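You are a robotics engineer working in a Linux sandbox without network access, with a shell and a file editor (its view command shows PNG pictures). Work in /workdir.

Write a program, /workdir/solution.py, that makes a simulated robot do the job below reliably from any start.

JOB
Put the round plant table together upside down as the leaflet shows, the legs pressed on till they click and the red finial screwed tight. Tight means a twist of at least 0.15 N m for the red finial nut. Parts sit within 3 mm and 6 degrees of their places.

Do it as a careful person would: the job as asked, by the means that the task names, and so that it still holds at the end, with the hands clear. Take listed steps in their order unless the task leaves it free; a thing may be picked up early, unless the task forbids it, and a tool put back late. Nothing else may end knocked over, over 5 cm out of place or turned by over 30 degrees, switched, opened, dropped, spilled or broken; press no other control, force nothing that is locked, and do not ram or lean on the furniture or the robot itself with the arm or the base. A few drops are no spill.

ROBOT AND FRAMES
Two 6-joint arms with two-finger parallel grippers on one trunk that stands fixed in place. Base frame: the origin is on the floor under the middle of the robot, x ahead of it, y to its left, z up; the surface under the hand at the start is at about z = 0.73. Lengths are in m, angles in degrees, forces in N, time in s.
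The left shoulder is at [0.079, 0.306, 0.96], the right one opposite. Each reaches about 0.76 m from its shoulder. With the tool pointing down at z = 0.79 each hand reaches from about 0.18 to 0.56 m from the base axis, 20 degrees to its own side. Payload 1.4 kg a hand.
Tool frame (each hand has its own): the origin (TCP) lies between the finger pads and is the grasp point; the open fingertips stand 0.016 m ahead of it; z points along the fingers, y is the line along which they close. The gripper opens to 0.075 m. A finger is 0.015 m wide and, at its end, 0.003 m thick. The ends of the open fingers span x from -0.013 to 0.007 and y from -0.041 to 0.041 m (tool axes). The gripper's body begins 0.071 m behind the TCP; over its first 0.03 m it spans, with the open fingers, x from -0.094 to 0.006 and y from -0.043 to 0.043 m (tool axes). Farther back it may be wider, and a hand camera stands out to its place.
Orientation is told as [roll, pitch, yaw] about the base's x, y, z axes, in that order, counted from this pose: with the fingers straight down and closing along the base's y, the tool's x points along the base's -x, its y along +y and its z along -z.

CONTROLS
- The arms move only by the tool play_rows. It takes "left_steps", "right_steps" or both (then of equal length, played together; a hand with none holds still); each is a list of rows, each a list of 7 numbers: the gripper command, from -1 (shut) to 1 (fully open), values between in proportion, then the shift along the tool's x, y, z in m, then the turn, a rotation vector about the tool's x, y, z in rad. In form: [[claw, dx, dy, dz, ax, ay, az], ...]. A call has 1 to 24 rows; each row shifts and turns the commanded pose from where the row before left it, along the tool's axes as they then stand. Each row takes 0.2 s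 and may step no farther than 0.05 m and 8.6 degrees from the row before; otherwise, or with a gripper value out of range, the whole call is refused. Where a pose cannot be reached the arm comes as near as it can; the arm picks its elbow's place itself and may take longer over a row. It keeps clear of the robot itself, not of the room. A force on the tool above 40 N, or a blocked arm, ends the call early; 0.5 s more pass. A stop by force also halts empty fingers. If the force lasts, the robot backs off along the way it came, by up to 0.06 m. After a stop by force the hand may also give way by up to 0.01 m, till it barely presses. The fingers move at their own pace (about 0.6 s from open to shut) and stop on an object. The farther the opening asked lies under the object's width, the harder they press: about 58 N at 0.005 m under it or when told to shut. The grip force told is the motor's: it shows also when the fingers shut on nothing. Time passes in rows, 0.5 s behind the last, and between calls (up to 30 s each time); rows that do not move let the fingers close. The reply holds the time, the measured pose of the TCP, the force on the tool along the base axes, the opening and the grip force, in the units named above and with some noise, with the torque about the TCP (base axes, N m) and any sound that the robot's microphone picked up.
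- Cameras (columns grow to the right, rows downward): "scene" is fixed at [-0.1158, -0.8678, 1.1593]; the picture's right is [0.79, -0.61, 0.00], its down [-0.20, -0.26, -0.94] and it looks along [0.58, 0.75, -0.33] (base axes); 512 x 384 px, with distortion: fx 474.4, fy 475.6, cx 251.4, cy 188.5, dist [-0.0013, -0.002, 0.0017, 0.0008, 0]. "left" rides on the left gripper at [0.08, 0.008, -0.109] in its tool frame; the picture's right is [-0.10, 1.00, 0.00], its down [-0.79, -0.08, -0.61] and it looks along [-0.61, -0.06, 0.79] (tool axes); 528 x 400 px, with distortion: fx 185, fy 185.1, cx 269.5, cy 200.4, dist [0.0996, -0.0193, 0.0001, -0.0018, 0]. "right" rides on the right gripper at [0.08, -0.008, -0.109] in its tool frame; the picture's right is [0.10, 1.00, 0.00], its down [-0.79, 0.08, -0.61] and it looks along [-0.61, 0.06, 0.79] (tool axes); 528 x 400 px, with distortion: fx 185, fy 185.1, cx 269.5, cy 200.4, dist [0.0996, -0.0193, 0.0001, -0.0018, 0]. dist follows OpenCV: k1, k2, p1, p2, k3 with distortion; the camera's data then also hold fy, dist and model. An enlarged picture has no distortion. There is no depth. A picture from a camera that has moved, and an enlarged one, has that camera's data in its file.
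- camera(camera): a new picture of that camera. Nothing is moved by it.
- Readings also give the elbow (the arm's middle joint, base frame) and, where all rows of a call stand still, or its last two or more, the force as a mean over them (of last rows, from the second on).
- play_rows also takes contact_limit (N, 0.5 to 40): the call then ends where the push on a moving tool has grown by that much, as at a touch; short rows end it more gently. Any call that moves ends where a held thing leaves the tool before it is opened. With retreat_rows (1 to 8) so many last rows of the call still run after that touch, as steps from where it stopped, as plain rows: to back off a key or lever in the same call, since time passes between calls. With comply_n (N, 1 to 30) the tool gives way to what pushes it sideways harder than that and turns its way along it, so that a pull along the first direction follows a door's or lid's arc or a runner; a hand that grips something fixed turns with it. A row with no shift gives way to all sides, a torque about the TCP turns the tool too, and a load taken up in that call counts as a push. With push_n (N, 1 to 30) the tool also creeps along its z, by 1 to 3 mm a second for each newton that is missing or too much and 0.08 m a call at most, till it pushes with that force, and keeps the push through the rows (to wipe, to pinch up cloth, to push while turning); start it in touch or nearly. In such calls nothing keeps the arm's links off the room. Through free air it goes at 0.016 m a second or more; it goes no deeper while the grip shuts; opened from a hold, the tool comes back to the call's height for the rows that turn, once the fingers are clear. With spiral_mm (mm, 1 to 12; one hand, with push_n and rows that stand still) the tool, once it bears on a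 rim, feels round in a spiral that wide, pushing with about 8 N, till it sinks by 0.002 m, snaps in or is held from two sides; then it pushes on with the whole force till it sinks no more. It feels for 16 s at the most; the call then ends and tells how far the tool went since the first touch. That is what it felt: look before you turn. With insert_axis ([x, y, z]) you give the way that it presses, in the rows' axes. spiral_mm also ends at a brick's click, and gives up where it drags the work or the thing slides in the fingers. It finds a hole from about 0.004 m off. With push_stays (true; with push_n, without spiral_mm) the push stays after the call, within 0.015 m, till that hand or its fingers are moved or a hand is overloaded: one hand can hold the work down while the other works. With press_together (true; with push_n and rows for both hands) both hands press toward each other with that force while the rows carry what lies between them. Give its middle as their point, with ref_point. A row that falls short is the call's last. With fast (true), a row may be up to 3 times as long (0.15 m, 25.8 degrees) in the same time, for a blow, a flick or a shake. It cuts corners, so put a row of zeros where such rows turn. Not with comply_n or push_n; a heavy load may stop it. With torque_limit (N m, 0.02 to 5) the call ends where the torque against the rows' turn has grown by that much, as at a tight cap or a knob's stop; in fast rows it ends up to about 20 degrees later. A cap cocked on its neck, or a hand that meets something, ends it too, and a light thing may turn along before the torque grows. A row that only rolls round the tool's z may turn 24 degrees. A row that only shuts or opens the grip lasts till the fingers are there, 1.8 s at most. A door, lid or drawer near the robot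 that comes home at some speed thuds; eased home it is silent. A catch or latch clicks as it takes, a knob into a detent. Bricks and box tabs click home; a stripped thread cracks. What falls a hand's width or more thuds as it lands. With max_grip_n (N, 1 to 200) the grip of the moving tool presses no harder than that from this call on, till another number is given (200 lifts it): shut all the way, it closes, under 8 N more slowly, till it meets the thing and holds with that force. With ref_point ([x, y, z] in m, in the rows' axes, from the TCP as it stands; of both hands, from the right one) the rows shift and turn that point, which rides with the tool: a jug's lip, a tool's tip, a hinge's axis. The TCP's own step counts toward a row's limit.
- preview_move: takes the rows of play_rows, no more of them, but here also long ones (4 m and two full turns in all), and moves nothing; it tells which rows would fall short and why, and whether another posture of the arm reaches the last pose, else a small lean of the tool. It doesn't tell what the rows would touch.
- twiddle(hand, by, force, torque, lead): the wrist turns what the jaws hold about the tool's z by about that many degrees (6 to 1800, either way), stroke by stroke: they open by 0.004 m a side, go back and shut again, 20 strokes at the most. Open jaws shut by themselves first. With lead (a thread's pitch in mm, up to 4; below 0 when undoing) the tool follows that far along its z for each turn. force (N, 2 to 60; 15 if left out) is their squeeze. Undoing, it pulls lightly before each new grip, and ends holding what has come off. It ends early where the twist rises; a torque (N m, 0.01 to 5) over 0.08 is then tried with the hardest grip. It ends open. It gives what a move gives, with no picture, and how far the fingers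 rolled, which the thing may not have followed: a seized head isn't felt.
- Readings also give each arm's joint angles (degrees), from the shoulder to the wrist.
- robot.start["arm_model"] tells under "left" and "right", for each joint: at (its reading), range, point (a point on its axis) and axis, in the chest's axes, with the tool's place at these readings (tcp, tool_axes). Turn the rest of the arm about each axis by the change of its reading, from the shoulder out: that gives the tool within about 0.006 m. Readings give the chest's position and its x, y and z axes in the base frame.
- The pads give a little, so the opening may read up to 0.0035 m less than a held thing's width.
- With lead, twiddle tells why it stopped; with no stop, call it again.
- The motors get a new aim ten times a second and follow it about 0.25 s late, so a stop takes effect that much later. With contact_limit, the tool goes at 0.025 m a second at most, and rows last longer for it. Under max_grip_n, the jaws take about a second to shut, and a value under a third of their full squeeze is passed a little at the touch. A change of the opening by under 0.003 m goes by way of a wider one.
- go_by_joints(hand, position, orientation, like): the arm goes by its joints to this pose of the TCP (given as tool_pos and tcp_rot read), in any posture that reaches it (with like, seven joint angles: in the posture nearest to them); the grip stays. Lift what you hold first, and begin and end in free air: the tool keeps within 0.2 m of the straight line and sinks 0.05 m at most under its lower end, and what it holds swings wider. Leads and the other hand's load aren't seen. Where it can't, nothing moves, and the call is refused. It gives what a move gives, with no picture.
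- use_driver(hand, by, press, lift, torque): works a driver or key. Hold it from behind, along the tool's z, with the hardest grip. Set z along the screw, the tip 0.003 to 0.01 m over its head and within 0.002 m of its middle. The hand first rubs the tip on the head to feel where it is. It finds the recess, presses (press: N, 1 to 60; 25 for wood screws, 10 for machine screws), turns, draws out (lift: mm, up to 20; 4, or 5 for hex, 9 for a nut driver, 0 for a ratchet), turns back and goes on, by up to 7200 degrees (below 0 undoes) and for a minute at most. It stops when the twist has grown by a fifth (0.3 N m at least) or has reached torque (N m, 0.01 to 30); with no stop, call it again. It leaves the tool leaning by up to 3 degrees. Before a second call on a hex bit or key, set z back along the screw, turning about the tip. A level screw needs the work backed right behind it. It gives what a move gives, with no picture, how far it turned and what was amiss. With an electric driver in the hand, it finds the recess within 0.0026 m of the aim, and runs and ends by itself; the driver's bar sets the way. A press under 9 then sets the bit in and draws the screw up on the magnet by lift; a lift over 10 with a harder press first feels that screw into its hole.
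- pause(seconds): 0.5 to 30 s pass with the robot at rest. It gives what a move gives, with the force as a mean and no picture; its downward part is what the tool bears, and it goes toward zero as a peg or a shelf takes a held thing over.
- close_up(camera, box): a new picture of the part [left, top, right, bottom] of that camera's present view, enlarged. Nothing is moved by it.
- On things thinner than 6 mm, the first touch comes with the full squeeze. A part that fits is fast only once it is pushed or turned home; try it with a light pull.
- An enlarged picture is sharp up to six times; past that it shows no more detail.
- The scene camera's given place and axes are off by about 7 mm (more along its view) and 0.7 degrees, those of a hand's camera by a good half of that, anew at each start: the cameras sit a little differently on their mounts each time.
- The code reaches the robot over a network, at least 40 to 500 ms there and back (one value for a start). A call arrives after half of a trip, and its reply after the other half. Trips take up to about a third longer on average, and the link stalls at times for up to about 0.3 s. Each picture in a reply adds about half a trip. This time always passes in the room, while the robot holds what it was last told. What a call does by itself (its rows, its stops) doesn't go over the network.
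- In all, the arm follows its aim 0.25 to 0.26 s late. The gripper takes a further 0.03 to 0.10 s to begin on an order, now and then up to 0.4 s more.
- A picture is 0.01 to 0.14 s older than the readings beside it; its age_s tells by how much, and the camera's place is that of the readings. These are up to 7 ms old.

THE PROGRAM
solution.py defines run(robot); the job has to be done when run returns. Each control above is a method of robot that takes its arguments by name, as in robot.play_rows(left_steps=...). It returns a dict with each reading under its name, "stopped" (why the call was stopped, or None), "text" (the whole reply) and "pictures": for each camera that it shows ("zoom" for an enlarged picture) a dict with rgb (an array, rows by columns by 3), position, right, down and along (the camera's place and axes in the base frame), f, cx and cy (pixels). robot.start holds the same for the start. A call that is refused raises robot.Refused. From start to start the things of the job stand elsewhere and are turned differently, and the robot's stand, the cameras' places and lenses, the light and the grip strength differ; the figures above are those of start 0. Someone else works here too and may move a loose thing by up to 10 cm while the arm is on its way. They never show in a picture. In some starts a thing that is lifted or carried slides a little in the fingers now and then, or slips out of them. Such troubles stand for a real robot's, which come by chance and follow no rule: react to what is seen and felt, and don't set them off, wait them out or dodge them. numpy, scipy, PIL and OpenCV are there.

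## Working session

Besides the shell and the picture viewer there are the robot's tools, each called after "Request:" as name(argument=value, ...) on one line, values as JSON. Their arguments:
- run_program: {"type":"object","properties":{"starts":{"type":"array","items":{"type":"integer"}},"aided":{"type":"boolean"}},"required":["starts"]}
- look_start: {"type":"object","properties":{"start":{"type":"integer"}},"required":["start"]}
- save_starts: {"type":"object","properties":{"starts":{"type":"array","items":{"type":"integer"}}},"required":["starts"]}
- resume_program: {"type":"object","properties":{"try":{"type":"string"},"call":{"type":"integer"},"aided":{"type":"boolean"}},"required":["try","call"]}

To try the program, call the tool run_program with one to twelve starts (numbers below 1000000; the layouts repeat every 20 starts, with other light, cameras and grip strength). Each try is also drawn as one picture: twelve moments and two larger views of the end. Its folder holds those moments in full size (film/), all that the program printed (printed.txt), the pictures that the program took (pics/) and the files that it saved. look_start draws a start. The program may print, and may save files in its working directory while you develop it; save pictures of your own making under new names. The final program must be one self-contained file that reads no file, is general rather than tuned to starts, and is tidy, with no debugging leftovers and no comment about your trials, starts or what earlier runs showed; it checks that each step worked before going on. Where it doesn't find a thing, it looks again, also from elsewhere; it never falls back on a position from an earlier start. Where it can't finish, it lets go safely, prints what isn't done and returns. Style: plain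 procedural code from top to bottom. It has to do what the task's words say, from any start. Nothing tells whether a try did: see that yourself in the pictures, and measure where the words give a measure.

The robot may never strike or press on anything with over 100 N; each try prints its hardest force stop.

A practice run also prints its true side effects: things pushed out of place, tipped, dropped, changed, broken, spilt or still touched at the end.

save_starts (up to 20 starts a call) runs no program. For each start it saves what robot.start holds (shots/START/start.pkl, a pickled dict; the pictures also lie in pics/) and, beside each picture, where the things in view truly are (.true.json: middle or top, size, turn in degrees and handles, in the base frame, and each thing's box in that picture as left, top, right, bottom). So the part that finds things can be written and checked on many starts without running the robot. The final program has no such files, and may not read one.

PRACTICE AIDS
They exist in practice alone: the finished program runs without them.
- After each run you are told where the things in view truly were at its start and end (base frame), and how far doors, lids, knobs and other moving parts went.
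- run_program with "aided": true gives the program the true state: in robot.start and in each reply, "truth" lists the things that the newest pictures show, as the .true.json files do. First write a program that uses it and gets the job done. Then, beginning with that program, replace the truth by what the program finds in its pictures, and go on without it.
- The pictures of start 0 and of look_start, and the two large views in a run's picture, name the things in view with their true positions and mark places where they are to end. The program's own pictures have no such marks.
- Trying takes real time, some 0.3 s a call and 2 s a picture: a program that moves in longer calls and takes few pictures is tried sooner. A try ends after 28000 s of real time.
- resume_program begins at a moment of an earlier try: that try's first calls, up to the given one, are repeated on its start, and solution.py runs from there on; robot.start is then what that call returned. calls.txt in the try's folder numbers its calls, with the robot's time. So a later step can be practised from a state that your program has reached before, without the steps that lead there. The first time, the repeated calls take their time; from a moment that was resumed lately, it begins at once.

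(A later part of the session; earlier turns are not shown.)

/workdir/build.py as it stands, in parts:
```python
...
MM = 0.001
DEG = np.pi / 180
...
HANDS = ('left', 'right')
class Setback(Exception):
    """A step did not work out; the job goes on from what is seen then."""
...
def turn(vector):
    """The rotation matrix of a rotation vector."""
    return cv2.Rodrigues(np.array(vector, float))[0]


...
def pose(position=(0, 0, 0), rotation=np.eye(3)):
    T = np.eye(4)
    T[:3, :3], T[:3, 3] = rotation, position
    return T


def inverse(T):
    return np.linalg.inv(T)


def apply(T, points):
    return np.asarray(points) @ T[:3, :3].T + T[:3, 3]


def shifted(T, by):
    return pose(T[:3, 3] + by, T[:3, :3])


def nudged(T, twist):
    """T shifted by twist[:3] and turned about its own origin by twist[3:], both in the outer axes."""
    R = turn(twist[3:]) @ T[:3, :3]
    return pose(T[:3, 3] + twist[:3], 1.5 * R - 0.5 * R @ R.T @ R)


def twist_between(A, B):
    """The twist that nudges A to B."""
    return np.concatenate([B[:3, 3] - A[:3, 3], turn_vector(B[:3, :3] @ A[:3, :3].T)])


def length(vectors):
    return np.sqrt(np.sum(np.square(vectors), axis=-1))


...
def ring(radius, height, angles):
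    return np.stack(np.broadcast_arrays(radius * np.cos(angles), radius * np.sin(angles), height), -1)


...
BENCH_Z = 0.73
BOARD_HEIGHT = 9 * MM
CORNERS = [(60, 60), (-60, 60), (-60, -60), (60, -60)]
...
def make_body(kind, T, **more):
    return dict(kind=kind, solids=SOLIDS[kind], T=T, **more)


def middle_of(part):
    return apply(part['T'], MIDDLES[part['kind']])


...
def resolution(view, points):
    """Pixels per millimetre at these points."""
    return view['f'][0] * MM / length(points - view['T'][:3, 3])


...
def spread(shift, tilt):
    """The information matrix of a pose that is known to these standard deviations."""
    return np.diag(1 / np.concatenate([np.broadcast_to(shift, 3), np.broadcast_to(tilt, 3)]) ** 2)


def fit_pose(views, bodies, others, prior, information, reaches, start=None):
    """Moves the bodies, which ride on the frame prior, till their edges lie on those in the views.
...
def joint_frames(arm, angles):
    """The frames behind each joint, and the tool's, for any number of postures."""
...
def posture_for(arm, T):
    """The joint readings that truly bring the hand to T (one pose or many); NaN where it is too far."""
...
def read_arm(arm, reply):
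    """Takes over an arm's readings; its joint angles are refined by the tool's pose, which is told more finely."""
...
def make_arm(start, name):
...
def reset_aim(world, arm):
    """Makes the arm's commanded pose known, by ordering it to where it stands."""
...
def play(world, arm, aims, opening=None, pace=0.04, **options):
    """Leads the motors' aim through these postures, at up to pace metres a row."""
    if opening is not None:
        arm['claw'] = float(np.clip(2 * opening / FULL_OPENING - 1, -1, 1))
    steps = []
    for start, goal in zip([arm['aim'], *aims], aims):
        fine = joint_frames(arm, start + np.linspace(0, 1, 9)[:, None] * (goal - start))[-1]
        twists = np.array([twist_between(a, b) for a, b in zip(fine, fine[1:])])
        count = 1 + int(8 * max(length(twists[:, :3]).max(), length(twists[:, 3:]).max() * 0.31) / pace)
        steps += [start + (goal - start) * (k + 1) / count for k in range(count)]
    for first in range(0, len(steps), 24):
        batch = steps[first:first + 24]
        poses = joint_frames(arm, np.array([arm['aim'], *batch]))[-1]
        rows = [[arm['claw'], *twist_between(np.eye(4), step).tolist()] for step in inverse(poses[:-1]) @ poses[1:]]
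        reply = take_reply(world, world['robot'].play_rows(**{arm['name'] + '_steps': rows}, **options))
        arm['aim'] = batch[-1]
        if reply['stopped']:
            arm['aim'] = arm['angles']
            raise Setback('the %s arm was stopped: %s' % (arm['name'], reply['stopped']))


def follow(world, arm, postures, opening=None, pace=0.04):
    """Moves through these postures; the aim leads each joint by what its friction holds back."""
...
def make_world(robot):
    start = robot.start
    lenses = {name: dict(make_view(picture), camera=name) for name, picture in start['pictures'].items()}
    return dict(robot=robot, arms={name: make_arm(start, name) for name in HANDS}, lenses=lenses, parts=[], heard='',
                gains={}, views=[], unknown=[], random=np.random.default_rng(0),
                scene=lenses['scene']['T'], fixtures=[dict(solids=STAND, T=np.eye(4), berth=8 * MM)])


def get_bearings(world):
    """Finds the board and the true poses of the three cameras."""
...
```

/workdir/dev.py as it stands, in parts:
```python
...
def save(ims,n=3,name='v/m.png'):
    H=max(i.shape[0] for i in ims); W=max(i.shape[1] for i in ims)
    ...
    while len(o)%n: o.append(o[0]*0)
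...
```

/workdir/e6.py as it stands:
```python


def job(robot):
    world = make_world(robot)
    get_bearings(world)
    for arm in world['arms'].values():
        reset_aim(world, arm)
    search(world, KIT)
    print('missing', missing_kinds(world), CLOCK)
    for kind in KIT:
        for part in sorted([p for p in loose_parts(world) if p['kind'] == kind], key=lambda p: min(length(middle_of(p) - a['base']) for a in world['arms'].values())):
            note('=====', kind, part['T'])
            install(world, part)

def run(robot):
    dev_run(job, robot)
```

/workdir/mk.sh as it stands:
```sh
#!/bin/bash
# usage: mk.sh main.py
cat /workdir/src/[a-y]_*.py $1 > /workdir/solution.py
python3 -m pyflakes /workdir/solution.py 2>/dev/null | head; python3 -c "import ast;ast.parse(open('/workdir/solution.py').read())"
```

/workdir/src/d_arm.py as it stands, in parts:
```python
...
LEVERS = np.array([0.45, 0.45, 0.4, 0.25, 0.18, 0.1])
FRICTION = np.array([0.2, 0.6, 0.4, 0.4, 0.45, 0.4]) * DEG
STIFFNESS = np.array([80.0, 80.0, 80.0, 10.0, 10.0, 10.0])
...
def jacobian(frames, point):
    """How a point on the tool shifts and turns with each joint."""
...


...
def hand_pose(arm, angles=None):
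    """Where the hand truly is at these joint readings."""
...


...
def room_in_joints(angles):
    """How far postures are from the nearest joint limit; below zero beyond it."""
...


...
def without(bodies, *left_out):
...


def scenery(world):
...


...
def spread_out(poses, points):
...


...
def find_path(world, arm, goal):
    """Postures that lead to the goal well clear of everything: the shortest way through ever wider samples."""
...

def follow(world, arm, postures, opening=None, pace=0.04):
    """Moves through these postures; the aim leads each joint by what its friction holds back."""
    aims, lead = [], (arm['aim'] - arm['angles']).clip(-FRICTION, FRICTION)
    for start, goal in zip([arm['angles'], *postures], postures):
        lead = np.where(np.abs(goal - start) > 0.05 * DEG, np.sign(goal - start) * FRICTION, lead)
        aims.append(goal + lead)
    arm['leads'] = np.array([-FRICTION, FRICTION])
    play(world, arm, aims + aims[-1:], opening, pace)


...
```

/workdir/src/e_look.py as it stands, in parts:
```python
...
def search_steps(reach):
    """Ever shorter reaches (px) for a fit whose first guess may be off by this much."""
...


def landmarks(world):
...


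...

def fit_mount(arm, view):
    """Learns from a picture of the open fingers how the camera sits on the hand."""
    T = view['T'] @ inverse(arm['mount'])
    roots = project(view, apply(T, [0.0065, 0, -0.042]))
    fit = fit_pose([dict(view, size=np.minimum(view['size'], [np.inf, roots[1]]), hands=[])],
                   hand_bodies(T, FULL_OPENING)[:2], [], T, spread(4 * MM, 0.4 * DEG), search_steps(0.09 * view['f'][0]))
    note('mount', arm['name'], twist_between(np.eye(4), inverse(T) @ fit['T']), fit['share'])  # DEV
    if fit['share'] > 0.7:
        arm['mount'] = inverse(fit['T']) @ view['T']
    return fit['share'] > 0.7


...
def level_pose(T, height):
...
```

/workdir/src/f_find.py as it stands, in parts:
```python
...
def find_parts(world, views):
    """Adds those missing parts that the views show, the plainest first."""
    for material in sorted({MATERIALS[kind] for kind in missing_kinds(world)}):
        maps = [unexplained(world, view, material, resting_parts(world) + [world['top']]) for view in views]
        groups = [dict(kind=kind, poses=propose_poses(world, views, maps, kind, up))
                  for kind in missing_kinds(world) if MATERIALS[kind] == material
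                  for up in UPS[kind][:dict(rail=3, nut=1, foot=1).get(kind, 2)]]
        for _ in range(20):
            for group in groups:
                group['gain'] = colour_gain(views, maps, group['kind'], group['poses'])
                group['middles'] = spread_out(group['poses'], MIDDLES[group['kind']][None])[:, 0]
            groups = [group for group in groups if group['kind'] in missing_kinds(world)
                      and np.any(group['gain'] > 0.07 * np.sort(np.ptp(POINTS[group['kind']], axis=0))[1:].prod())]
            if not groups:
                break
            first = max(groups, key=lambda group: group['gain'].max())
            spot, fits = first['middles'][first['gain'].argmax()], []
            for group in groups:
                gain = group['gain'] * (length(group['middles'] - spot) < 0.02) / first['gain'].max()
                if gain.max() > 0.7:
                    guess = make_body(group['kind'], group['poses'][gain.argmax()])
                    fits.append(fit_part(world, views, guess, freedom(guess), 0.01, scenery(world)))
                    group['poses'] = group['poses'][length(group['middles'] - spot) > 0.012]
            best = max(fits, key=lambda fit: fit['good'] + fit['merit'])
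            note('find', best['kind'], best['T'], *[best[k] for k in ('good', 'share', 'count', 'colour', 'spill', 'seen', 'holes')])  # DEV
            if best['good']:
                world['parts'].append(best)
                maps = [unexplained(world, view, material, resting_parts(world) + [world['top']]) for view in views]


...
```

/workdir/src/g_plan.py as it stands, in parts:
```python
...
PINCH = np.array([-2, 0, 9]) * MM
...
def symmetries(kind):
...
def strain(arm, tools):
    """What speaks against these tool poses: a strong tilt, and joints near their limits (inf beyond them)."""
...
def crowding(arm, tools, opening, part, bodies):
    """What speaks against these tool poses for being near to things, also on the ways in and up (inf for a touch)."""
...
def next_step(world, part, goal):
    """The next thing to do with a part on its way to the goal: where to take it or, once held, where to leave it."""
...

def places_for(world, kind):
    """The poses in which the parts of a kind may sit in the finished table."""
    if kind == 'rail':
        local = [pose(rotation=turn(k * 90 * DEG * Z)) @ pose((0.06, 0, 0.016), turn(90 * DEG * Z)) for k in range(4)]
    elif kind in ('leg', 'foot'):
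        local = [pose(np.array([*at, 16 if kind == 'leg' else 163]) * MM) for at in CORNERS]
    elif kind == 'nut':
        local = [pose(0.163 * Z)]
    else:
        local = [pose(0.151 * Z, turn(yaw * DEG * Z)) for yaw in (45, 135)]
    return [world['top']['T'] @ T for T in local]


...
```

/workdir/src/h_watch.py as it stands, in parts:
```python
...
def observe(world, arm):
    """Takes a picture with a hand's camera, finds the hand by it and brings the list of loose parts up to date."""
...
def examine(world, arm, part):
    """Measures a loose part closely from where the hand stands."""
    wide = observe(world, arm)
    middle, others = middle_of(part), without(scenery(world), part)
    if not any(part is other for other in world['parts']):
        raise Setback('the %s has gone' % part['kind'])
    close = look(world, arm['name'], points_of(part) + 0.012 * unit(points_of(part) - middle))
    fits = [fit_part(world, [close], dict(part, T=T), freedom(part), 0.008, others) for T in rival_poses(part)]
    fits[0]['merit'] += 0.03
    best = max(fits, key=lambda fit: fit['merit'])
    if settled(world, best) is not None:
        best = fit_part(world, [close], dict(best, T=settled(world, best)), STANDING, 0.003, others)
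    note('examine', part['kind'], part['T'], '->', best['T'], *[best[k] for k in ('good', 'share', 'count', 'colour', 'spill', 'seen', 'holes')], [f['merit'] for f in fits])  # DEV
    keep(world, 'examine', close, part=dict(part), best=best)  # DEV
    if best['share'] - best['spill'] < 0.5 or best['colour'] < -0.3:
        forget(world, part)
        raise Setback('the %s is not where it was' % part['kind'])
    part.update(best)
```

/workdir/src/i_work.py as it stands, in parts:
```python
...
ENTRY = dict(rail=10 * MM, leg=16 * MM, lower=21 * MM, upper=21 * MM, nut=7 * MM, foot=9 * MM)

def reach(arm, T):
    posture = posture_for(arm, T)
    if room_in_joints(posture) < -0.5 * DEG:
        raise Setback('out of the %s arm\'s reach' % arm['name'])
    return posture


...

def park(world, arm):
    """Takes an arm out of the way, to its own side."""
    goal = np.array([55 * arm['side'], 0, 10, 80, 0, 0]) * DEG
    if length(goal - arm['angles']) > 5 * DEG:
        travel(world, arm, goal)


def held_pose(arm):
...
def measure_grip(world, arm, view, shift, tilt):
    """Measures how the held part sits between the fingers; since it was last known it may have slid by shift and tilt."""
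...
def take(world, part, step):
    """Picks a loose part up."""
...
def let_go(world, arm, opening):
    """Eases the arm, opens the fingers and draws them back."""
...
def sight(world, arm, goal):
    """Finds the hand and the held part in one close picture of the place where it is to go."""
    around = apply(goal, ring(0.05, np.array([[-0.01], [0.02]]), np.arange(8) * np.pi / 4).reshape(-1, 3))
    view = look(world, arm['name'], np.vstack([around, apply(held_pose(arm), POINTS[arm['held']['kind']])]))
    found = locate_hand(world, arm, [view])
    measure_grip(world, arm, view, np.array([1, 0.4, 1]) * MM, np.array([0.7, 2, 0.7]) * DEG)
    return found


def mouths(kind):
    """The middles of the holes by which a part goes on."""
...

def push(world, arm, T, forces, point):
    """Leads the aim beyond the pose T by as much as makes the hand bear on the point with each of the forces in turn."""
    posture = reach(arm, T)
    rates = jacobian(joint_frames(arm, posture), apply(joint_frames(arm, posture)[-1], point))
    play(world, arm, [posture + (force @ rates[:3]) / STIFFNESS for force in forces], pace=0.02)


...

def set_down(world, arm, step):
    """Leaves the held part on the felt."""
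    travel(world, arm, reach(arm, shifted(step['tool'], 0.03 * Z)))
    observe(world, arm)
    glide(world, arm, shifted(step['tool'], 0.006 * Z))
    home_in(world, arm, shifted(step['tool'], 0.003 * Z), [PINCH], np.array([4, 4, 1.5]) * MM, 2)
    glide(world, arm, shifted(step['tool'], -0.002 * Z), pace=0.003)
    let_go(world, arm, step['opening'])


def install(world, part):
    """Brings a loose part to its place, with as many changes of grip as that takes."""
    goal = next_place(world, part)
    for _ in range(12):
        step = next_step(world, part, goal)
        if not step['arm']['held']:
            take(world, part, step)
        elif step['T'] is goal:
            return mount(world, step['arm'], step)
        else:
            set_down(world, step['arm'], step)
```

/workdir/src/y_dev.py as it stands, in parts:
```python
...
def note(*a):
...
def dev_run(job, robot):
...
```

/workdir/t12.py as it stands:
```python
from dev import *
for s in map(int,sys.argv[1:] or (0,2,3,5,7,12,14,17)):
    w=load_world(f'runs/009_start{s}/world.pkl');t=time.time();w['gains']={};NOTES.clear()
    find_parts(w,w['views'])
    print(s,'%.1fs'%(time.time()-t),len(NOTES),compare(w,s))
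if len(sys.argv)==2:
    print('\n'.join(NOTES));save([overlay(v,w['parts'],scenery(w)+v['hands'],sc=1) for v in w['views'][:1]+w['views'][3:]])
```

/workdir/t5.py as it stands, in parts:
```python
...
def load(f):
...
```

```bash
cd /workdir && cat >> dev.py <<'EOF'
def replay(folder):
    st,log=pickle.load(open(folder+'/log.pkl','rb'));arms={n:make_arm(st,n) for n in HANDS};out=[]
    nom={n:dict(a,errors=np.zeros((6,6))) for n,a in arms.items()};cmd={n:a['read'] for n,a in arms.items()}
    for i,(n,k,r,t) in enumerate(log,1):
        if isinstance(r,str): continue
        h=k.get('hand') or ('left' if 'left_steps' in k else 'right' if 'right_steps' in k else k.get('camera'))
        if h not in arms: continue
        a=arms[h];aims=[]
        if n=='go_by_joints': cmd[h]=joint_frames(a,a['angles'])[-1]
        for row in k.get(h+'_steps',[]):
            cmd[h]=cmd[h]@nudged(np.eye(4),np.array(row[1:]));aims.append(posture_for(nom[h],cmd[h]))
        before=a['angles']
        if h+'_tcp_rot' not in r: continue
        read_arm(a,r)
        if r['stopped']: cmd[h]=a['read']
        out.append(dict(i=i,name=n,hand=h,aims=aims,aim=posture_for(nom[h],cmd[h]),angles=a['angles'],before=before,clock=r['clock']))
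    return out
EOF
cat > t16.py <<'EOF'
from dev import *
R=replay(sys.argv[1])
for p,c in zip(R,R[1:]):
    if int(sys.argv[2])<=c['i']<=int(sys.argv[3]):
        print(c['i'],c['name'][:4],len(c['aims']),' | '.join('%6.2f %6.2f %5.2f'%((c['aim']-p['aim'])[j]/DEG,(c['angles']-c['before'])[j]/DEG,(c['aim']-c['angles'])[j]/DEG) for j in range(5)))
EOF
python3 t16.py runs/010_start6 122 160
```

```text
122 play 15  48.55  48.54  0.17 | -40.85 -41.55 -1.03 |  68.84  68.43  0.07 | -24.50 -23.81 -0.06 |  14.94  14.12  0.37
124 play 3  -0.62  -0.34 -0.12 |   3.51   1.20  1.27 |   1.12   1.30 -0.11 |  -3.42  -2.84 -0.64 |   0.52   0.19  0.70
125 play 1  -0.29  -0.09 -0.32 |   0.54   1.20  0.62 |  -0.60  -0.11 -0.60 |  -0.70  -0.45 -0.89 |  -0.03   0.07  0.60
127 play 1  -0.21  -0.28 -0.25 |   0.71   0.60  0.73 |  -0.05  -0.07 -0.58 |  -1.16  -1.11 -0.94 |   0.12   0.04  0.67
128 play 1   0.56   0.22  0.09 |   0.12   0.18  0.67 |   0.15   0.03 -0.45 |   0.20  -0.55 -0.19 |  -0.17   0.09  0.41
129 play 1   0.10   0.14  0.05 |  -1.35  -0.11 -0.57 |   0.11  -0.04 -0.30 |   1.08   0.54  0.35 |  -0.09  -0.04  0.36
130 play 1   0.06  -0.14  0.25 |   0.19   0.01 -0.40 |   0.78   0.70 -0.22 |  -0.08   0.06  0.21 |  -0.08   0.05  0.23
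131 play 1   0.05   0.10  0.20 |   0.13  -0.01 -0.25 |  -1.06  -0.28 -1.00 |  -0.04   0.17 -0.00 |  -0.04  -0.00  0.19
132 play 1   0.11   0.05  0.26 |   0.09   0.06 -0.22 |  -0.38  -0.73 -0.65 |  -0.39  -0.32 -0.07 |  -0.03  -0.02  0.18
133 play 8   0.04   0.01  0.29 |   2.98   0.95  1.81 |   2.19   0.36  1.18 |  -3.25  -1.75 -1.56 |  -0.72  -0.12 -0.41
134 play 3  -0.19  -0.15  0.25 |   0.12   0.02  1.92 |   0.04   0.00  1.23 |   1.23  -0.01 -0.33 |  -0.46   0.01 -0.89
135 play 4   0.03  -0.10  0.38 |  -4.32  -1.14 -1.27 |  -1.95  -0.35 -0.37 |   3.65   3.07  0.25 |   0.39   0.01 -0.51
137 play 1  -0.11   0.06  0.22 |   1.92   0.13  0.52 |   1.06   0.45  0.24 |  -1.67  -1.08 -0.34 |   1.05   0.11  0.43
138 play 1  -0.06  -0.08  0.24 |  -0.17  -0.00  0.35 |  -0.81  -0.04 -0.53 |   0.11   0.00 -0.23 |  -0.13   0.01  0.29
139 play 1  -0.06   0.10  0.07 |  -0.12   0.00  0.23 |  -0.17  -0.07 -0.64 |   0.08  -0.04 -0.10 |  -0.09   0.03  0.17
140 play 1  -0.04  -0.12  0.15 |  -0.08  -0.07  0.22 |  -0.10  -0.05 -0.69 |   0.04   0.06 -0.12 |  -0.06  -0.02  0.13
141 play 7   0.04   0.02  0.17 |   2.59   0.95  1.86 |   1.83   0.16  0.97 |  -3.25  -1.54 -1.83 |  -0.00   0.15 -0.02
142 play 3  -0.10  -0.11  0.19 |   0.17   0.00  2.03 |   0.06   0.03  1.01 |   1.21  -0.02 -0.60 |  -0.99  -0.07 -0.95
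143 play 4   0.15   0.17  0.17 |  -4.32  -1.14 -1.14 |  -1.95  -0.24 -0.70 |   3.65   2.74  0.31 |   0.36   0.09 -0.68
145 play 1   0.14   0.14  0.17 |   1.92   0.19  0.58 |   0.25  -0.02 -0.43 |  -1.72  -1.39 -0.01 |   0.08  -0.32 -0.29
146 play 1   0.09   0.02  0.25 |   0.05   0.39  0.24 |  -0.06  -0.11 -0.38 |   0.71   0.43  0.26 |   0.11   0.10 -0.28
147 play 1   0.08  -0.01  0.33 |  -1.17  -0.10 -0.83 |   0.87   0.25  0.23 |  -0.34  -0.35  0.27 |  -0.00  -0.06 -0.22
148 play 1   0.08  -0.01  0.42 |  -0.23  -0.02 -1.04 |  -0.83  -0.15 -0.44 |   0.20   0.31  0.16 |  -0.01   0.08 -0.31
149 play 1   0.08   0.01  0.49 |  -0.21  -0.01 -1.24 |  -0.06  -0.28 -0.22 |   0.00   0.21 -0.05 |   0.01  -0.02 -0.28
150 play 8  -0.17  -0.02  0.34 |   3.81   0.50  2.06 |   1.64   0.90  0.52 |  -3.53  -2.29 -1.29 |  -0.24  -0.08 -0.44
151 play 3  -0.20  -0.10  0.23 |   0.15   0.02  2.19 |   0.06  -0.03  0.61 |   1.14   0.06 -0.22 |  -0.44   0.01 -0.90
152 play 4   0.08   0.05  0.26 |  -4.31  -1.33 -0.79 |  -1.95  -0.88 -0.46 |   3.66   3.61 -0.16 |   0.39  -0.02 -0.49
154 play 1   0.01   0.03  0.24 |   1.93   0.20  0.95 |   1.08   0.22  0.40 |  -1.76  -1.27 -0.65 |   1.07  -0.00  0.59
155 play 1   0.05  -0.07  0.36 |   0.42   0.60  0.77 |  -0.81   0.18 -0.59 |  -0.34  -0.23 -0.77 |   0.14   0.22  0.51
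156 play 1   0.05   0.07  0.34 |  -1.54  -0.12 -0.65 |  -0.24  -0.43 -0.40 |  -0.12  -0.29 -0.60 |  -0.15  -0.01  0.38
157 play 1   0.08  -0.09  0.50 |  -0.06   0.02 -0.73 |   0.20  -0.01 -0.19 |   1.17   0.08  0.49 |  -0.11   0.08  0.19
158 play 1   0.05   0.18  0.37 |  -0.07  -0.01 -0.80 |   0.21   0.01  0.00 |   0.10   0.48  0.11 |  -0.05   0.00  0.14
159 play 7  -0.13   0.13  0.11 |   3.50   2.08  0.62 |   1.38   0.93  0.45 |  -3.76  -3.24 -0.41 |  -0.66   0.02 -0.54
160 play 3  -0.18  -0.21  0.14 |   0.15   0.03  0.74 |   0.06  -0.04  0.55 |   1.13   0.06  0.65 |  -0.43  -0.10 -0.87
```

```bash
cd /workdir && cat > e7.py <<'EOF'


def job(robot):
    world = make_world(robot)
    get_bearings(world)
    arm = world['arms']['right']
    reset_aim(world, arm)
    goal = posture_for(arm, pose((0.42, -0.12, 0.83), turn(0.46 * Z) @ turn(160 * DEG * Y)))
    follow(world, arm, [goal])
    base = arm['aim'].copy()
    seq = [0, 0, 0] + list(np.arange(0.15, 3.1, 0.15)) + [3, 3, 3] + list(np.arange(2.85, -1.1, -0.15)) + [-1.05] * 3 + list(np.arange(-0.9, 3.1, 0.3)) + [0, 0, 0, 3, 3, 3, 0, 0, 0]
    for d in seq:
        play(world, arm, [base + d * DEG * np.array([1, 1, 1, -1, 1, 1])])

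def run(robot):
    dev_run(job, robot)
EOF
./mk.sh e7.py
```

```text
(no output)
```

Request:
run_program(starts=[6,18], aided=true)

```text
start 6: the program ran to its end; ended at 73 s after 83 calls; force stops 0; side effects: none; picture: runs/011_start6/film.png
truly, at the start (base frame, m): walnut apron rail middle [0.477, -0.279, 0.754], turned 99.0 degrees; walnut bun foot middle [0.577, 0.082, 0.74], turned -112.0 degrees; walnut apron rail middle [0.582, -0.457, 0.751], turned 12.0 degrees; walnut bun foot middle [0.543, 0.256, 0.749], turned 15.0 degrees; walnut apron rail middle [0.58, -0.241, 0.745], turned 103.0 degrees; walnut bun foot middle [0.404, 0.18, 0.749], turned 0.0 degrees; walnut apron rail middle [0.482, -0.387, 0.754], turned 5.0 degrees; walnut bun foot middle [0.203, 0.071, 0.74], turned -143.0 degrees; stretcher with the stud middle [0.37, -0.355, 0.756], turned -90.0 degrees; stretcher with the middle hole middle [0.305, -0.355, 0.753], turned -90.0 degrees; turned table leg middle [0.49, 0.265, 0.817], turned -90.0 degrees; turned table leg middle [0.49, 0.203, 0.817], turned -90.0 degrees; turned table leg middle [0.49, 0.141, 0.817], turned -90.0 degrees; turned table leg middle [0.49, 0.079, 0.817], turned -90.0 degrees; red finial nut middle [0.29, 0.283, 0.748], turned -97.0 degrees; round plant table top middle [0.405, -0.09, 0.755], turned -90.0 degrees
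truly, at the end (base frame, m): walnut apron rail middle [0.477, -0.279, 0.754], turned 99.0 degrees; walnut bun foot middle [0.577, 0.082, 0.74], turned -112.0 degrees; walnut apron rail middle [0.582, -0.457, 0.751], turned 12.0 degrees; walnut bun foot middle [0.543, 0.256, 0.749], turned 15.0 degrees; walnut apron rail middle [0.58, -0.241, 0.745], turned 103.0 degrees; walnut bun foot middle [0.404, 0.18, 0.749], turned 0.0 degrees; walnut apron rail middle [0.482, -0.387, 0.754], turned 5.0 degrees; walnut bun foot middle [0.203, 0.071, 0.74], turned -143.0 degrees; stretcher with the stud middle [0.37, -0.355, 0.756], turned -90.0 degrees; stretcher with the middle hole middle [0.305, -0.355, 0.753], turned -90.0 degrees; turned table leg middle [0.49, 0.265, 0.817], turned -90.0 degrees; turned table leg middle [0.49, 0.203, 0.817], turned -90.0 degrees; turned table leg middle [0.49, 0.141, 0.817], turned -90.0 degrees; turned table leg middle [0.49, 0.079, 0.817], turned -90.0 degrees; red finial nut middle [0.29, 0.283, 0.748], turned -97.0 degrees; round plant table top middle [0.405, -0.09, 0.755], turned -90.0 degrees
calls 83 pics 2 real 60 cpu 1

start 18: the program ran to its end; ended at 66 s after 83 calls; force stops 0; side effects: none; picture: runs/011_start18/film.png
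truly, at the start (base frame, m): walnut apron rail middle [0.574, -0.234, 0.75], turned 121.0 degrees; walnut bun foot middle [0.315, 0.303, 0.749], turned -40.0 degrees; walnut apron rail middle [0.42, -0.463, 0.754], turned 90.0 degrees; walnut bun foot middle [0.58, 0.099, 0.74], turned -23.0 degrees; walnut apron rail middle [0.431, -0.346, 0.754], turned 110.0 degrees; walnut bun foot middle [0.332, 0.232, 0.749], turned -105.0 degrees; walnut apron rail middle [0.487, -0.364, 0.754], turned 83.0 degrees; walnut bun foot middle [0.582, -0.069, 0.74], turned 32.0 degrees; stretcher with the stud middle [0.548, -0.436, 0.748], turned -77.0 degrees; stretcher with the middle hole middle [0.305, -0.355, 0.753], turned -90.0 degrees; turned table leg middle [0.49, 0.265, 0.817], turned -90.0 degrees; turned table leg middle [0.49, 0.203, 0.817], turned -90.0 degrees; turned table leg middle [0.49, 0.141, 0.817], turned -90.0 degrees; turned table leg middle [0.49, 0.079, 0.817], turned -90.0 degrees; red finial nut middle [0.443, 0.089, 0.748], turned -161.0 degrees; round plant table top middle [0.405, -0.09, 0.755], turned -90.0 degrees
truly, at the end (base frame, m): walnut apron rail middle [0.574, -0.234, 0.75], turned 121.0 degrees; walnut bun foot middle [0.315, 0.303, 0.749], turned -40.0 degrees; walnut apron rail middle [0.42, -0.463, 0.754], turned 90.0 degrees; walnut bun foot middle [0.58, 0.099, 0.74], turned -23.0 degrees; walnut apron rail middle [0.431, -0.346, 0.754], turned 110.0 degrees; walnut bun foot middle [0.332, 0.232, 0.749], turned -105.0 degrees; walnut apron rail middle [0.487, -0.364, 0.754], turned 83.0 degrees; walnut bun foot middle [0.582, -0.069, 0.74], turned 32.0 degrees; stretcher with the stud middle [0.548, -0.436, 0.748],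 turned -77.0 degrees; stretcher with the middle hole middle [0.305, -0.355, 0.753], turned -90.0 degrees; turned table leg middle [0.49, 0.265, 0.817], turned -90.0 degrees; turned table leg middle [0.49, 0.203, 0.817], turned -90.0 degrees; turned table leg middle [0.49, 0.141, 0.817], turned -90.0 degrees; turned table leg middle [0.49, 0.079, 0.817], turned -90.0 degrees; red finial nut middle [0.443, 0.089, 0.748], turned -161.0 degrees; round plant table top middle [0.405, -0.09, 0.755], turned -90.0 degrees
calls 83 pics 2 real 54 cpu 1
```

```bash
cd /workdir && cat > t17.py <<'EOF'
from dev import *
ims=[]
for s in (6,18):
    R=[c for c in replay(f'runs/011_start{s}') if c['name']=='play_rows']
    A=np.array([c['aim'] for c in R])/DEG;Q=np.array([c['angles'] for c in R])/DEG
    for j in range(6):
        im=np.full((330,500,3),255,np.uint8);sg=-1 if j==3 else 1
        for g in range(-2,4): cv2.line(im,(0,int(220-g*60)),(500,int(220-g*60)),(220,220,220))
        for Yv,col in ((A[:,j]-A[0,j],(0,0,255)),(Q[:,j]-A[0,j],(255,0,0)),(A[:,j]-Q[:,j],(0,150,0))):
            P=np.c_[10+np.arange(len(R))*6,220-sg*Yv*60].astype(np.int32);cv2.polylines(im,[P],False,col,1,cv2.LINE_AA)
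            for p in P: cv2.circle(im,tuple(map(int,p)),2,col,-1)
        cv2.putText(im,'s%d j%d'%(s,j+1),(5,20),0,0.6,(0,0,0));ims.append(im)
save(ims)
EOF
python3 t17.py
```

```text
(no output)
```

View /workdir/v/m.png

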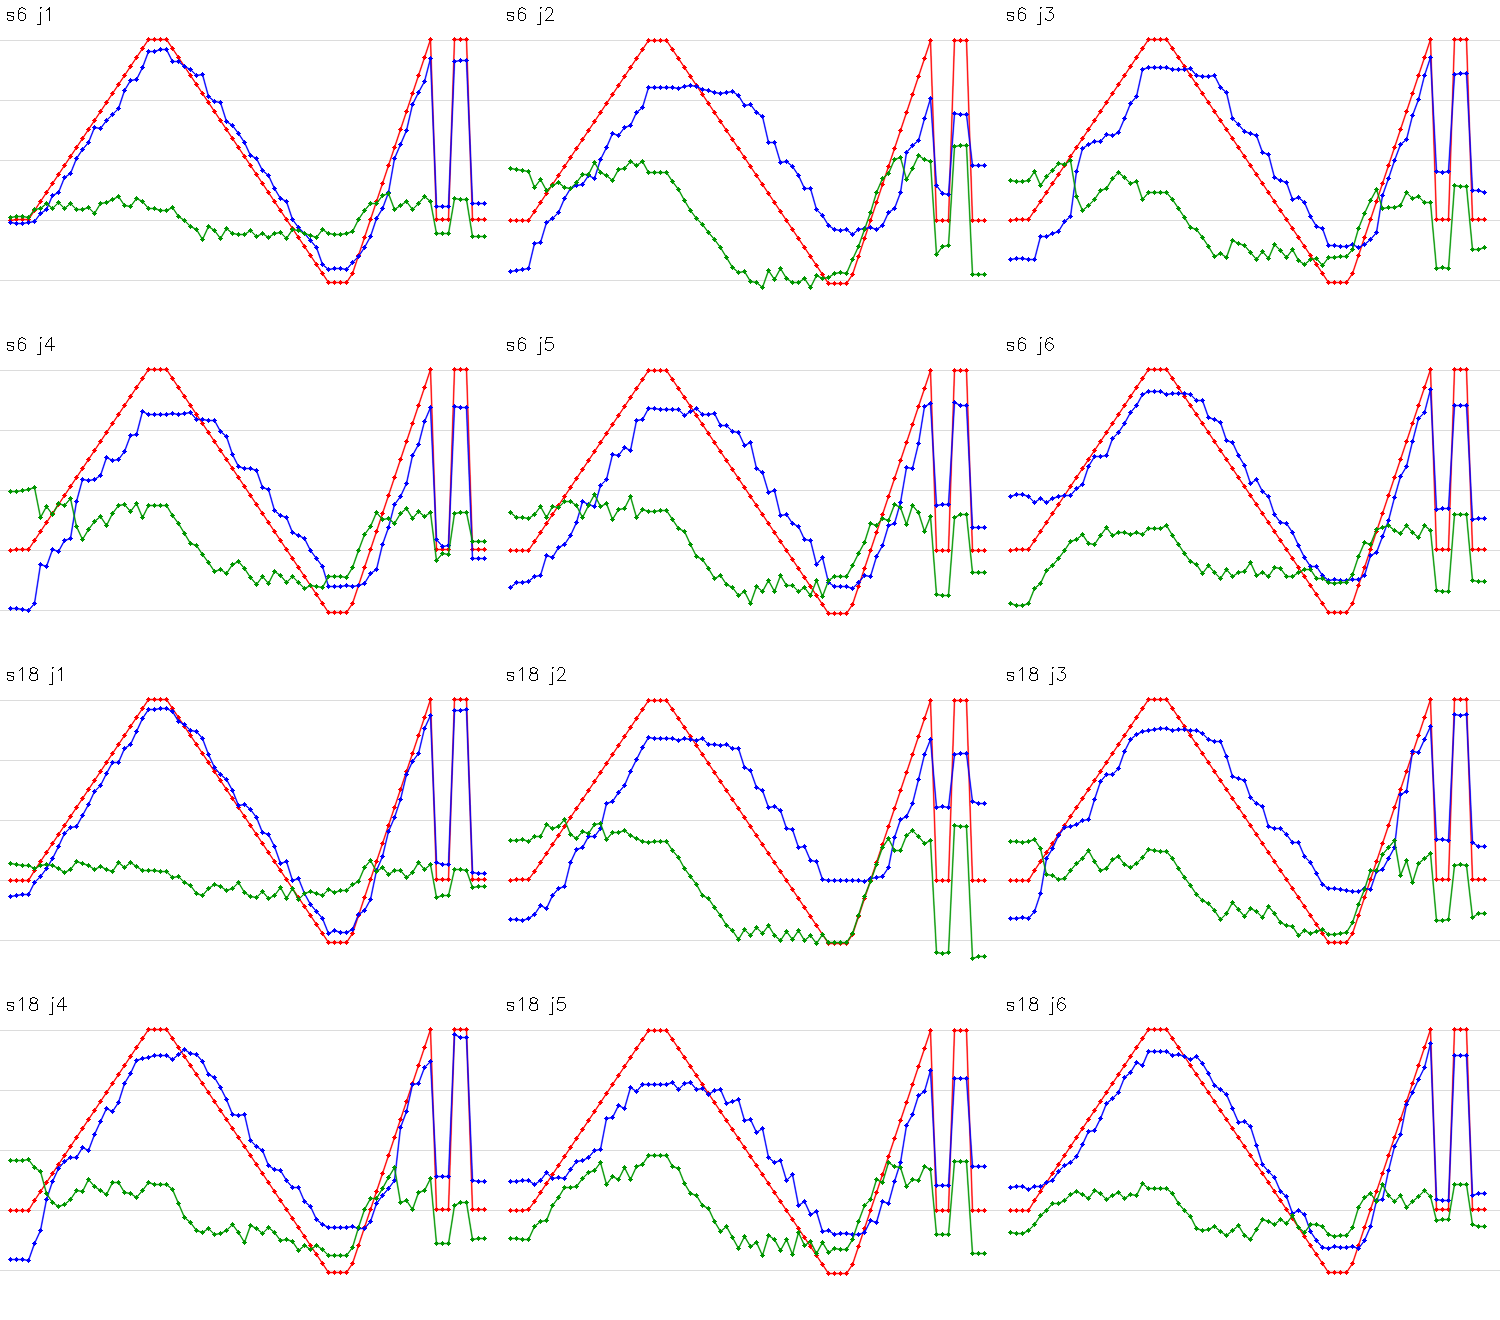

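```bash
cd /workdir && python3 - <<'EOF'
p='/workdir/src/d_arm.py';s=open(p).read()
a=s.index('def follow(')
s=s[:a]+'''def led_aims(arm, postures):
    """Aims for going through these postures: they lead each joint by what its friction holds back."""
    aims, lead = [], 0.7 * (arm['aim'] - arm['angles']).clip(*arm['leads']) + 0.3 * arm['leads'].mean(0)
    for start, goal in zip([arm['angles'], *postures], postures):
        lead = np.where(np.abs(goal - start) > 0.02 * DEG, np.where(goal > start, arm['leads'][1], arm['leads'][0]), lead)
        aims.append(goal + lead)
    return np.array(aims)


def follow(world, arm, postures, opening=None, pace=0.04):
    """Moves through these postures in free air, and learns by how much the aim has to lead each joint either way."""
    play(world, arm, led_aims(arm, postures), opening, pace)
    lead = (arm['aim'] - arm['angles']).clip(-2 * FRICTION, 2 * FRICTION)
    for row, way in enumerate((-1, 1)):
        tried = way * lead > np.minimum(way * arm['leads'][row] - 0.01 * DEG, np.where(way * arm['moved'] > 0.1 * DEG, 0, 1))
        arm['leads'][row] += 0.5 * tried * (lead - arm['leads'][row])


def travel(world, arm, goal, opening=None):
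    follow(world, arm, find_path(world, arm, goal) + [goal], opening)


def reach(arm, T):
    posture = posture_for(arm, T)
    if room_in_joints(posture) < -0.5 * DEG:
        raise Setback('out of the %s arm\\'s reach' % arm['name'])
    return posture


def glide(world, arm, T, opening=None, pace=0.015):
    """Moves the hand along a straight line."""
    start = hand_pose(arm)
    twist = twist_between(start, T)
    shares = [*np.linspace(0, 1, 2 + int(length(twist[:3]) / 0.02))[1:], 1]
    follow(world, arm, [reach(arm, nudged(start, share * twist)) for share in shares], opening, pace)


def home_in(world, arm, T, points, tolerance, steps):
    """Inches the hand towards T till these points of the tool are within the tolerance (x, y, z) of their goals.

    A joint never moves without a little jerk, so each step moves only the joints that are worth it.
    """
    def miss(angles):
        hand = hand_pose(arm, angles)
        off = (apply(T, points) - apply(hand, points)) / tolerance / np.sqrt(len(points))
        return np.concatenate([off.ravel(), twist_between(hand, T)[3:] * 0.025 / np.min(tolerance)])

    for step in range(steps + 1):
        now = miss(arm['angles'])
        note('  home', step, apply(hand_pose(arm), points[0]) - apply(T, points[0]), length(now), (arm['angles'] - posture_for(arm, T))[None] / DEG)  # DEV
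        if length(now) < 1 or step == steps:
            return length(now)
        rates = np.column_stack([now - miss(arm['angles'] + 0.001 * joint) for joint in np.eye(6)]) / 0.001
        moves = [np.linalg.pinv(rates * used) @ now * used for used in itertools.product((0, 1), repeat=6) if any(used)]
        move = min(moves, key=lambda move: np.sum((now - rates @ move) ** 2) + np.sum((rates * JERKS * (move != 0)) ** 2))
        follow(world, arm, [arm['angles'] + move])


def bear(world, arm, poses, forces, point, pace=0.02, **options):
    """Moves through the poses while a point of the tool bears on what it touches with these forces.

    The joints are springs, so a force is had by leading the aim beyond the pose.
    """
    postures = np.array([reach(arm, T) for T in poses])
    frames = joint_frames(arm, postures)
    rates = jacobian(frames, spread_out(frames[-1], point[None])[:, 0])[:, :3]
    torques = np.einsum('ni,nij->nj', np.broadcast_to(forces, (len(poses), 3)), rates)
    play(world, arm, led_aims(arm, postures) + torques / STIFFNESS, pace=pace, **options)
'''
s=s.replace("FRICTION = np.array([0.2, 0.6, 0.4, 0.4, 0.45, 0.4]) * DEG","FRICTION = np.array([0.2, 0.8, 0.55, 0.5, 0.6, 0.35]) * DEG\nJERKS = np.array([0.04, 0.12, 0.15, 0.12, 0.1, 0.08]) * DEG")
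open(p,'w').write(s)

p='/workdir/src/e_look.py';s=open(p).read()
s=s.replace('''def fit_mount(''','''def locate_top(world, view):
    """Follows the table's top, which has some play between its chocks, with all that is built on it."""
    built = landmarks(world)[1:]
    fit = fit_pose([view], built, without(scenery(world), *built), world['top']['T'],
                   spread((MM, MM, 0.01 * MM), (0.01 * DEG, 0.01 * DEG, 1.5 * DEG)),
                   search_steps(3 * resolution(view, world['top']['T'][:3, 3])))
    note('top', twist_between(world['top']['T'], fit['T']), twist_between(world['board']['T'], fit['T']), fit['share'], fit['count'])  # DEV
    if fit['share'] > 0.6 and fit['count'] > 40:
        set_top(world, fit['T'])


def set_top(world, T):
    world['top']['T'] = level_pose(T, BENCH_Z + BOARD_HEIGHT)
    for part in landmarks(world)[2:]:
        part['T'] = world['top']['T'] @ part['place']


def fit_mount(''')
open(p,'w').write(s)

p='/workdir/src/g_plan.py';s=open(p).read()
a=s.index('def places_for(')
s=s[:a]+'''def places_for(kind):
    """The poses, in the frame of the table's top, in which the parts of a kind may sit in the finished table."""
    if kind == 'rail':
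        return [pose(rotation=turn(k * 90 * DEG * Z)) @ pose((0.06, 0, 0.016), turn(90 * DEG * Z)) for k in range(4)]
    if kind in ('leg', 'foot'):
        return [pose(np.array([*at, 16 if kind == 'leg' else 163]) * MM) for at in CORNERS]
    return [pose(0.163 * Z)] if kind == 'nut' else [pose(0.151 * Z, turn(yaw * DEG * Z)) for yaw in (45, 135)]


def next_place(world, part):
    """The free place for a part that lies farthest from the arm nearest to it, so that nothing gets walled in."""
    taken = [other['place'] for other in world['parts'] if 'place' in other]
    free = [T for T in places_for(part['kind']) if not any(np.allclose(T, place) for place in taken)]
    base = min((arm['base'] for arm in world['arms'].values()), key=lambda base: length(base - middle_of(part)))
    return max(free, key=lambda T: length((world['top']['T'] @ T)[:3, 3] - base))
'''
open(p,'w').write(s)

p='/workdir/src/i_work.py';s=open(p).read()
a=s.index('def reach(');b=s.index('def park(')
s=s[:a]+s[b:]
a=s.index('def push(');b=s.index('def set_down(')
s=s[:a]+'''def stirring(count, force):
    """Level forces that go round and grow, to help a part find its way and slide on."""
    return ring(np.linspace(0, force, count), 0.0, np.arange(count) * 60 * DEG)


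def mount(world, arm, step):
    """Puts the held part on its dowels, tenons or stud."""
    part, kind = arm['held'], arm['held']['kind']
    place, entry = inverse(world['top']['T']) @ step['tool'] @ arm['grip'], ENTRY[kind]

    def tool(height):
        return world['top']['T'] @ shifted(place, height * Z) @ inverse(arm['grip'])

    def line_up(height, tolerance, steps):
        return home_in(world, arm, tool(height), apply(arm['grip'], mouths(kind)), np.array(tolerance) * MM, steps)

    def offset():
        return apply(held_pose(arm), mouths(kind)) - apply(world['top']['T'] @ place, mouths(kind))

    def sink(heights, forces):
        bear(world, arm, [tool(height) for height in heights], forces, arm['grip'][:3, 3])
        note('sink', heights[-1] / MM, forces[-1] * MM, list(offset()), arm['force'] * MM)  # DEV
        return offset()[:, 2].max()

    travel(world, arm, reach(arm, tool(entry + 0.025)))
    locate_top(world, observe(world, arm))
    world['heard'] = ''
    for attempt in range(5):
        glide(world, arm, tool(entry + 0.007))
        sight(world, arm, world['top']['T'] @ place)
        line_up(entry + 0.003, (0.8, 0.8, 2.5), 6)
        height = sink(entry + np.array([1.5, 0, -2, -4, -6, -6]) * MM, np.linspace(0, -1, 6)[:, None] * Z)
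        if height > entry - 3.5 * MM:
            height = sink([entry - 4 * MM] * 20, np.vstack([stirring(18, 3), np.zeros((2, 3))]) - Z)
        if height < entry - 3.5 * MM or kind == 'nut':
            break
    if kind == 'nut':
        return screw(world, arm, step)
    sink([height / 2, 0, 0, 0], np.array([1, 3, 6, 6])[:, None] * -Z)
    for force in (8, 10, 12):
        if offset()[:, 2].max() < MM and (kind != 'leg' or 'snap' in world['heard']):
            break
        sink([0] * 10, np.vstack([stirring(8, 2), np.zeros((2, 3))]) - force * Z)
    play(world, arm, [arm['angles']], pace=0.02)
    sight(world, arm, world['top']['T'] @ place)
    note('final', kind, attempt, list(offset()))  # DEV
    let_go(world, arm, step['opening'])


def stroke_for(world, arm, T, grip, opening):
    """The longest run of tool poses that turns a round part at T clockwise."""
    tools = T @ symmetries('nut')[::-1] @ inverse(grip)
    usable = strain(arm, tools) < 1.0
    usable[usable] = np.isfinite(crowding(arm, tools[usable], opening, make_body('nut', T), scenery(world)))
    runs = [list(itertools.takewhile(lambda k: usable[k], (first + np.arange(13)) % 24)) for first in range(24)]
    return tools[max(runs, key=len)]


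def screw(world, arm, step):
    T = world['top']['T'] @ places_for('nut')[0]
    tools, height = stroke_for(world, arm, T, arm['grip'], step['opening']), (inverse(T) @ held_pose(arm))[2, 3]
    note('stroke', len(tools))
    for stroke in range(24):
        try:
            bear(world, arm, [shifted(tool, height * Z) for tool in [*tools[1:], tools[-1]]], -3 * Z, arm['grip'][:3, 3], pace=0.042, torque_limit=0.25)
        except Setback as e:
            note('stop', e, inverse(T) @ held_pose(arm))
            break
        height = (inverse(T) @ held_pose(arm))[2, 3] + 0.5 * MM
        note('turned', stroke, inverse(T) @ held_pose(arm), arm['force'] * MM)
        play(world, arm, [arm['angles']])
        if stroke < 2: sight(world, arm, T)
        play(world, arm, [arm['aim']], step['opening'] + 4 * MM)
        follow(world, arm, [reach(arm, shifted(tool, (height + 4 * MM) * Z)) for tool in [*tools[::-1], tools[0]]], pace=0.042)
        home_in(world, arm, shifted(tools[0], height * Z), [PINCH], 2 * MM, 2)
        play(world, arm, [arm['aim']], 0)
    play(world, arm, [arm['angles']])
    sight(world, arm, T)
    note('final nut', inverse(T) @ held_pose(arm))
    let_go(world, arm, step['opening'])


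'''+s[b:]
s=s.replace('''    measure_grip(world, arm, view, np.array([1, 0.4, 1])''','''    locate_top(world, view)
    measure_grip(world, arm, view, np.array([1, 0.4, 1])''')
a=s.index('def install(')
s=s[:a]+'''def install(world, part):
    """Brings a loose part to its place, with as many changes of grip as that takes."""
    place = next_place(world, part)
    goal = world['top']['T'] @ place
    for _ in range(12):
        step = next_step(world, part, goal)
        arm = step['arm']
        if not arm['held']:
            take(world, part, step)
        elif step['T'] is goal:
            if part['kind'] == 'nut':
                step['tool'] = stroke_for(world, arm, goal, arm['grip'], step['opening'])[0]
            mount(world, arm, step)
            return part.update(place=place, T=world['top']['T'] @ place)
        else:
            set_down(world, arm, step)
'''
open(p,'w').write(s)
EOF
grep -n "resolution(" src/*.py | cut -c1-170
```

```text
src/c_vision.py:39:def resolution(view, points):
src/e_look.py:24:        least = max(1 / 6, resolution(whole, points).mean() / 3)
src/e_look.py:75:                   search_steps(3 * resolution(view, world['top']['T'][:3, 3])))
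src/f_find.py:101:               * np.minimum(resolution(view, poses[:, :3, 3]), 1.0) for view, shown in zip(views, maps))
src/f_find.py:146:        beside = edges['pixels'] + own[:, None] * edges['normals'] * (2 + 2 * resolution(view, middle))
src/f_find.py:159:    steps = search_steps(reach * max([resolution(view, middle_of(part)) for view in views], default=0))
src/h_watch.py:20:    return seen.mean() > 0.7 and resolution(view, middle_of(part)) > 0.5 and shown.mean() < -0.8
src/i_work.py:28:        steps = search_steps(resolution(view, pinch[:3, 3]) * widening * (2 * max(shift) + max(tilt) * 0.06))
```

```bash
cd /workdir && sed -i 's/steps = search_steps(reach \* max(\[resolution/steps = search_steps(reach \/ MM * max([resolution/' src/f_find.py && sed -i 's/(2 \* max(shift) + max(tilt) \* 0.06))/(max(shift) + max(tilt) * 0.04) \/ MM)/' src/i_work.py && sed -i 's/freedom(part), 0.008, others/freedom(part), 0.006, others/; s/STANDING, 0.003, others/STANDING, 0.002, others/' src/h_watch.py && sed -i 's/freedom(guess), 0.01, scenery/freedom(guess), 0.007, scenery/' src/f_find.py && ./mk.sh e6.py && python3 t12.py
```

```text
0 6.0s 15 foot(243,-15) e2 T9/28
2 5.5s 18 foot(293,375) e1 T8/0; MISS rail(256,-185); foot(567,112) e1 T14/24; nut(564,57) e2 T11/30
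3 7.8s 27 foot(565,217) e3 T4/50; rail(574,-424) e3 T74/90; leg(491,203) e3 T2/0
5 6.0s 15 foot(463,351) e1 T9/180; nut(317,88) e4 T1/180
7 6.5s 15 
12 5.5s 15 MISS leg(588,266)
14 5.2s 14 rail(580,21) e10 T83/90; MISS leg(485,265)
17 8.3s 28 foot(354,585) e3 T4/0; MISS rail(227,246); FALSE rail<130.8 56.5 751.3 yaw 89.8 tilt 111.5>
```

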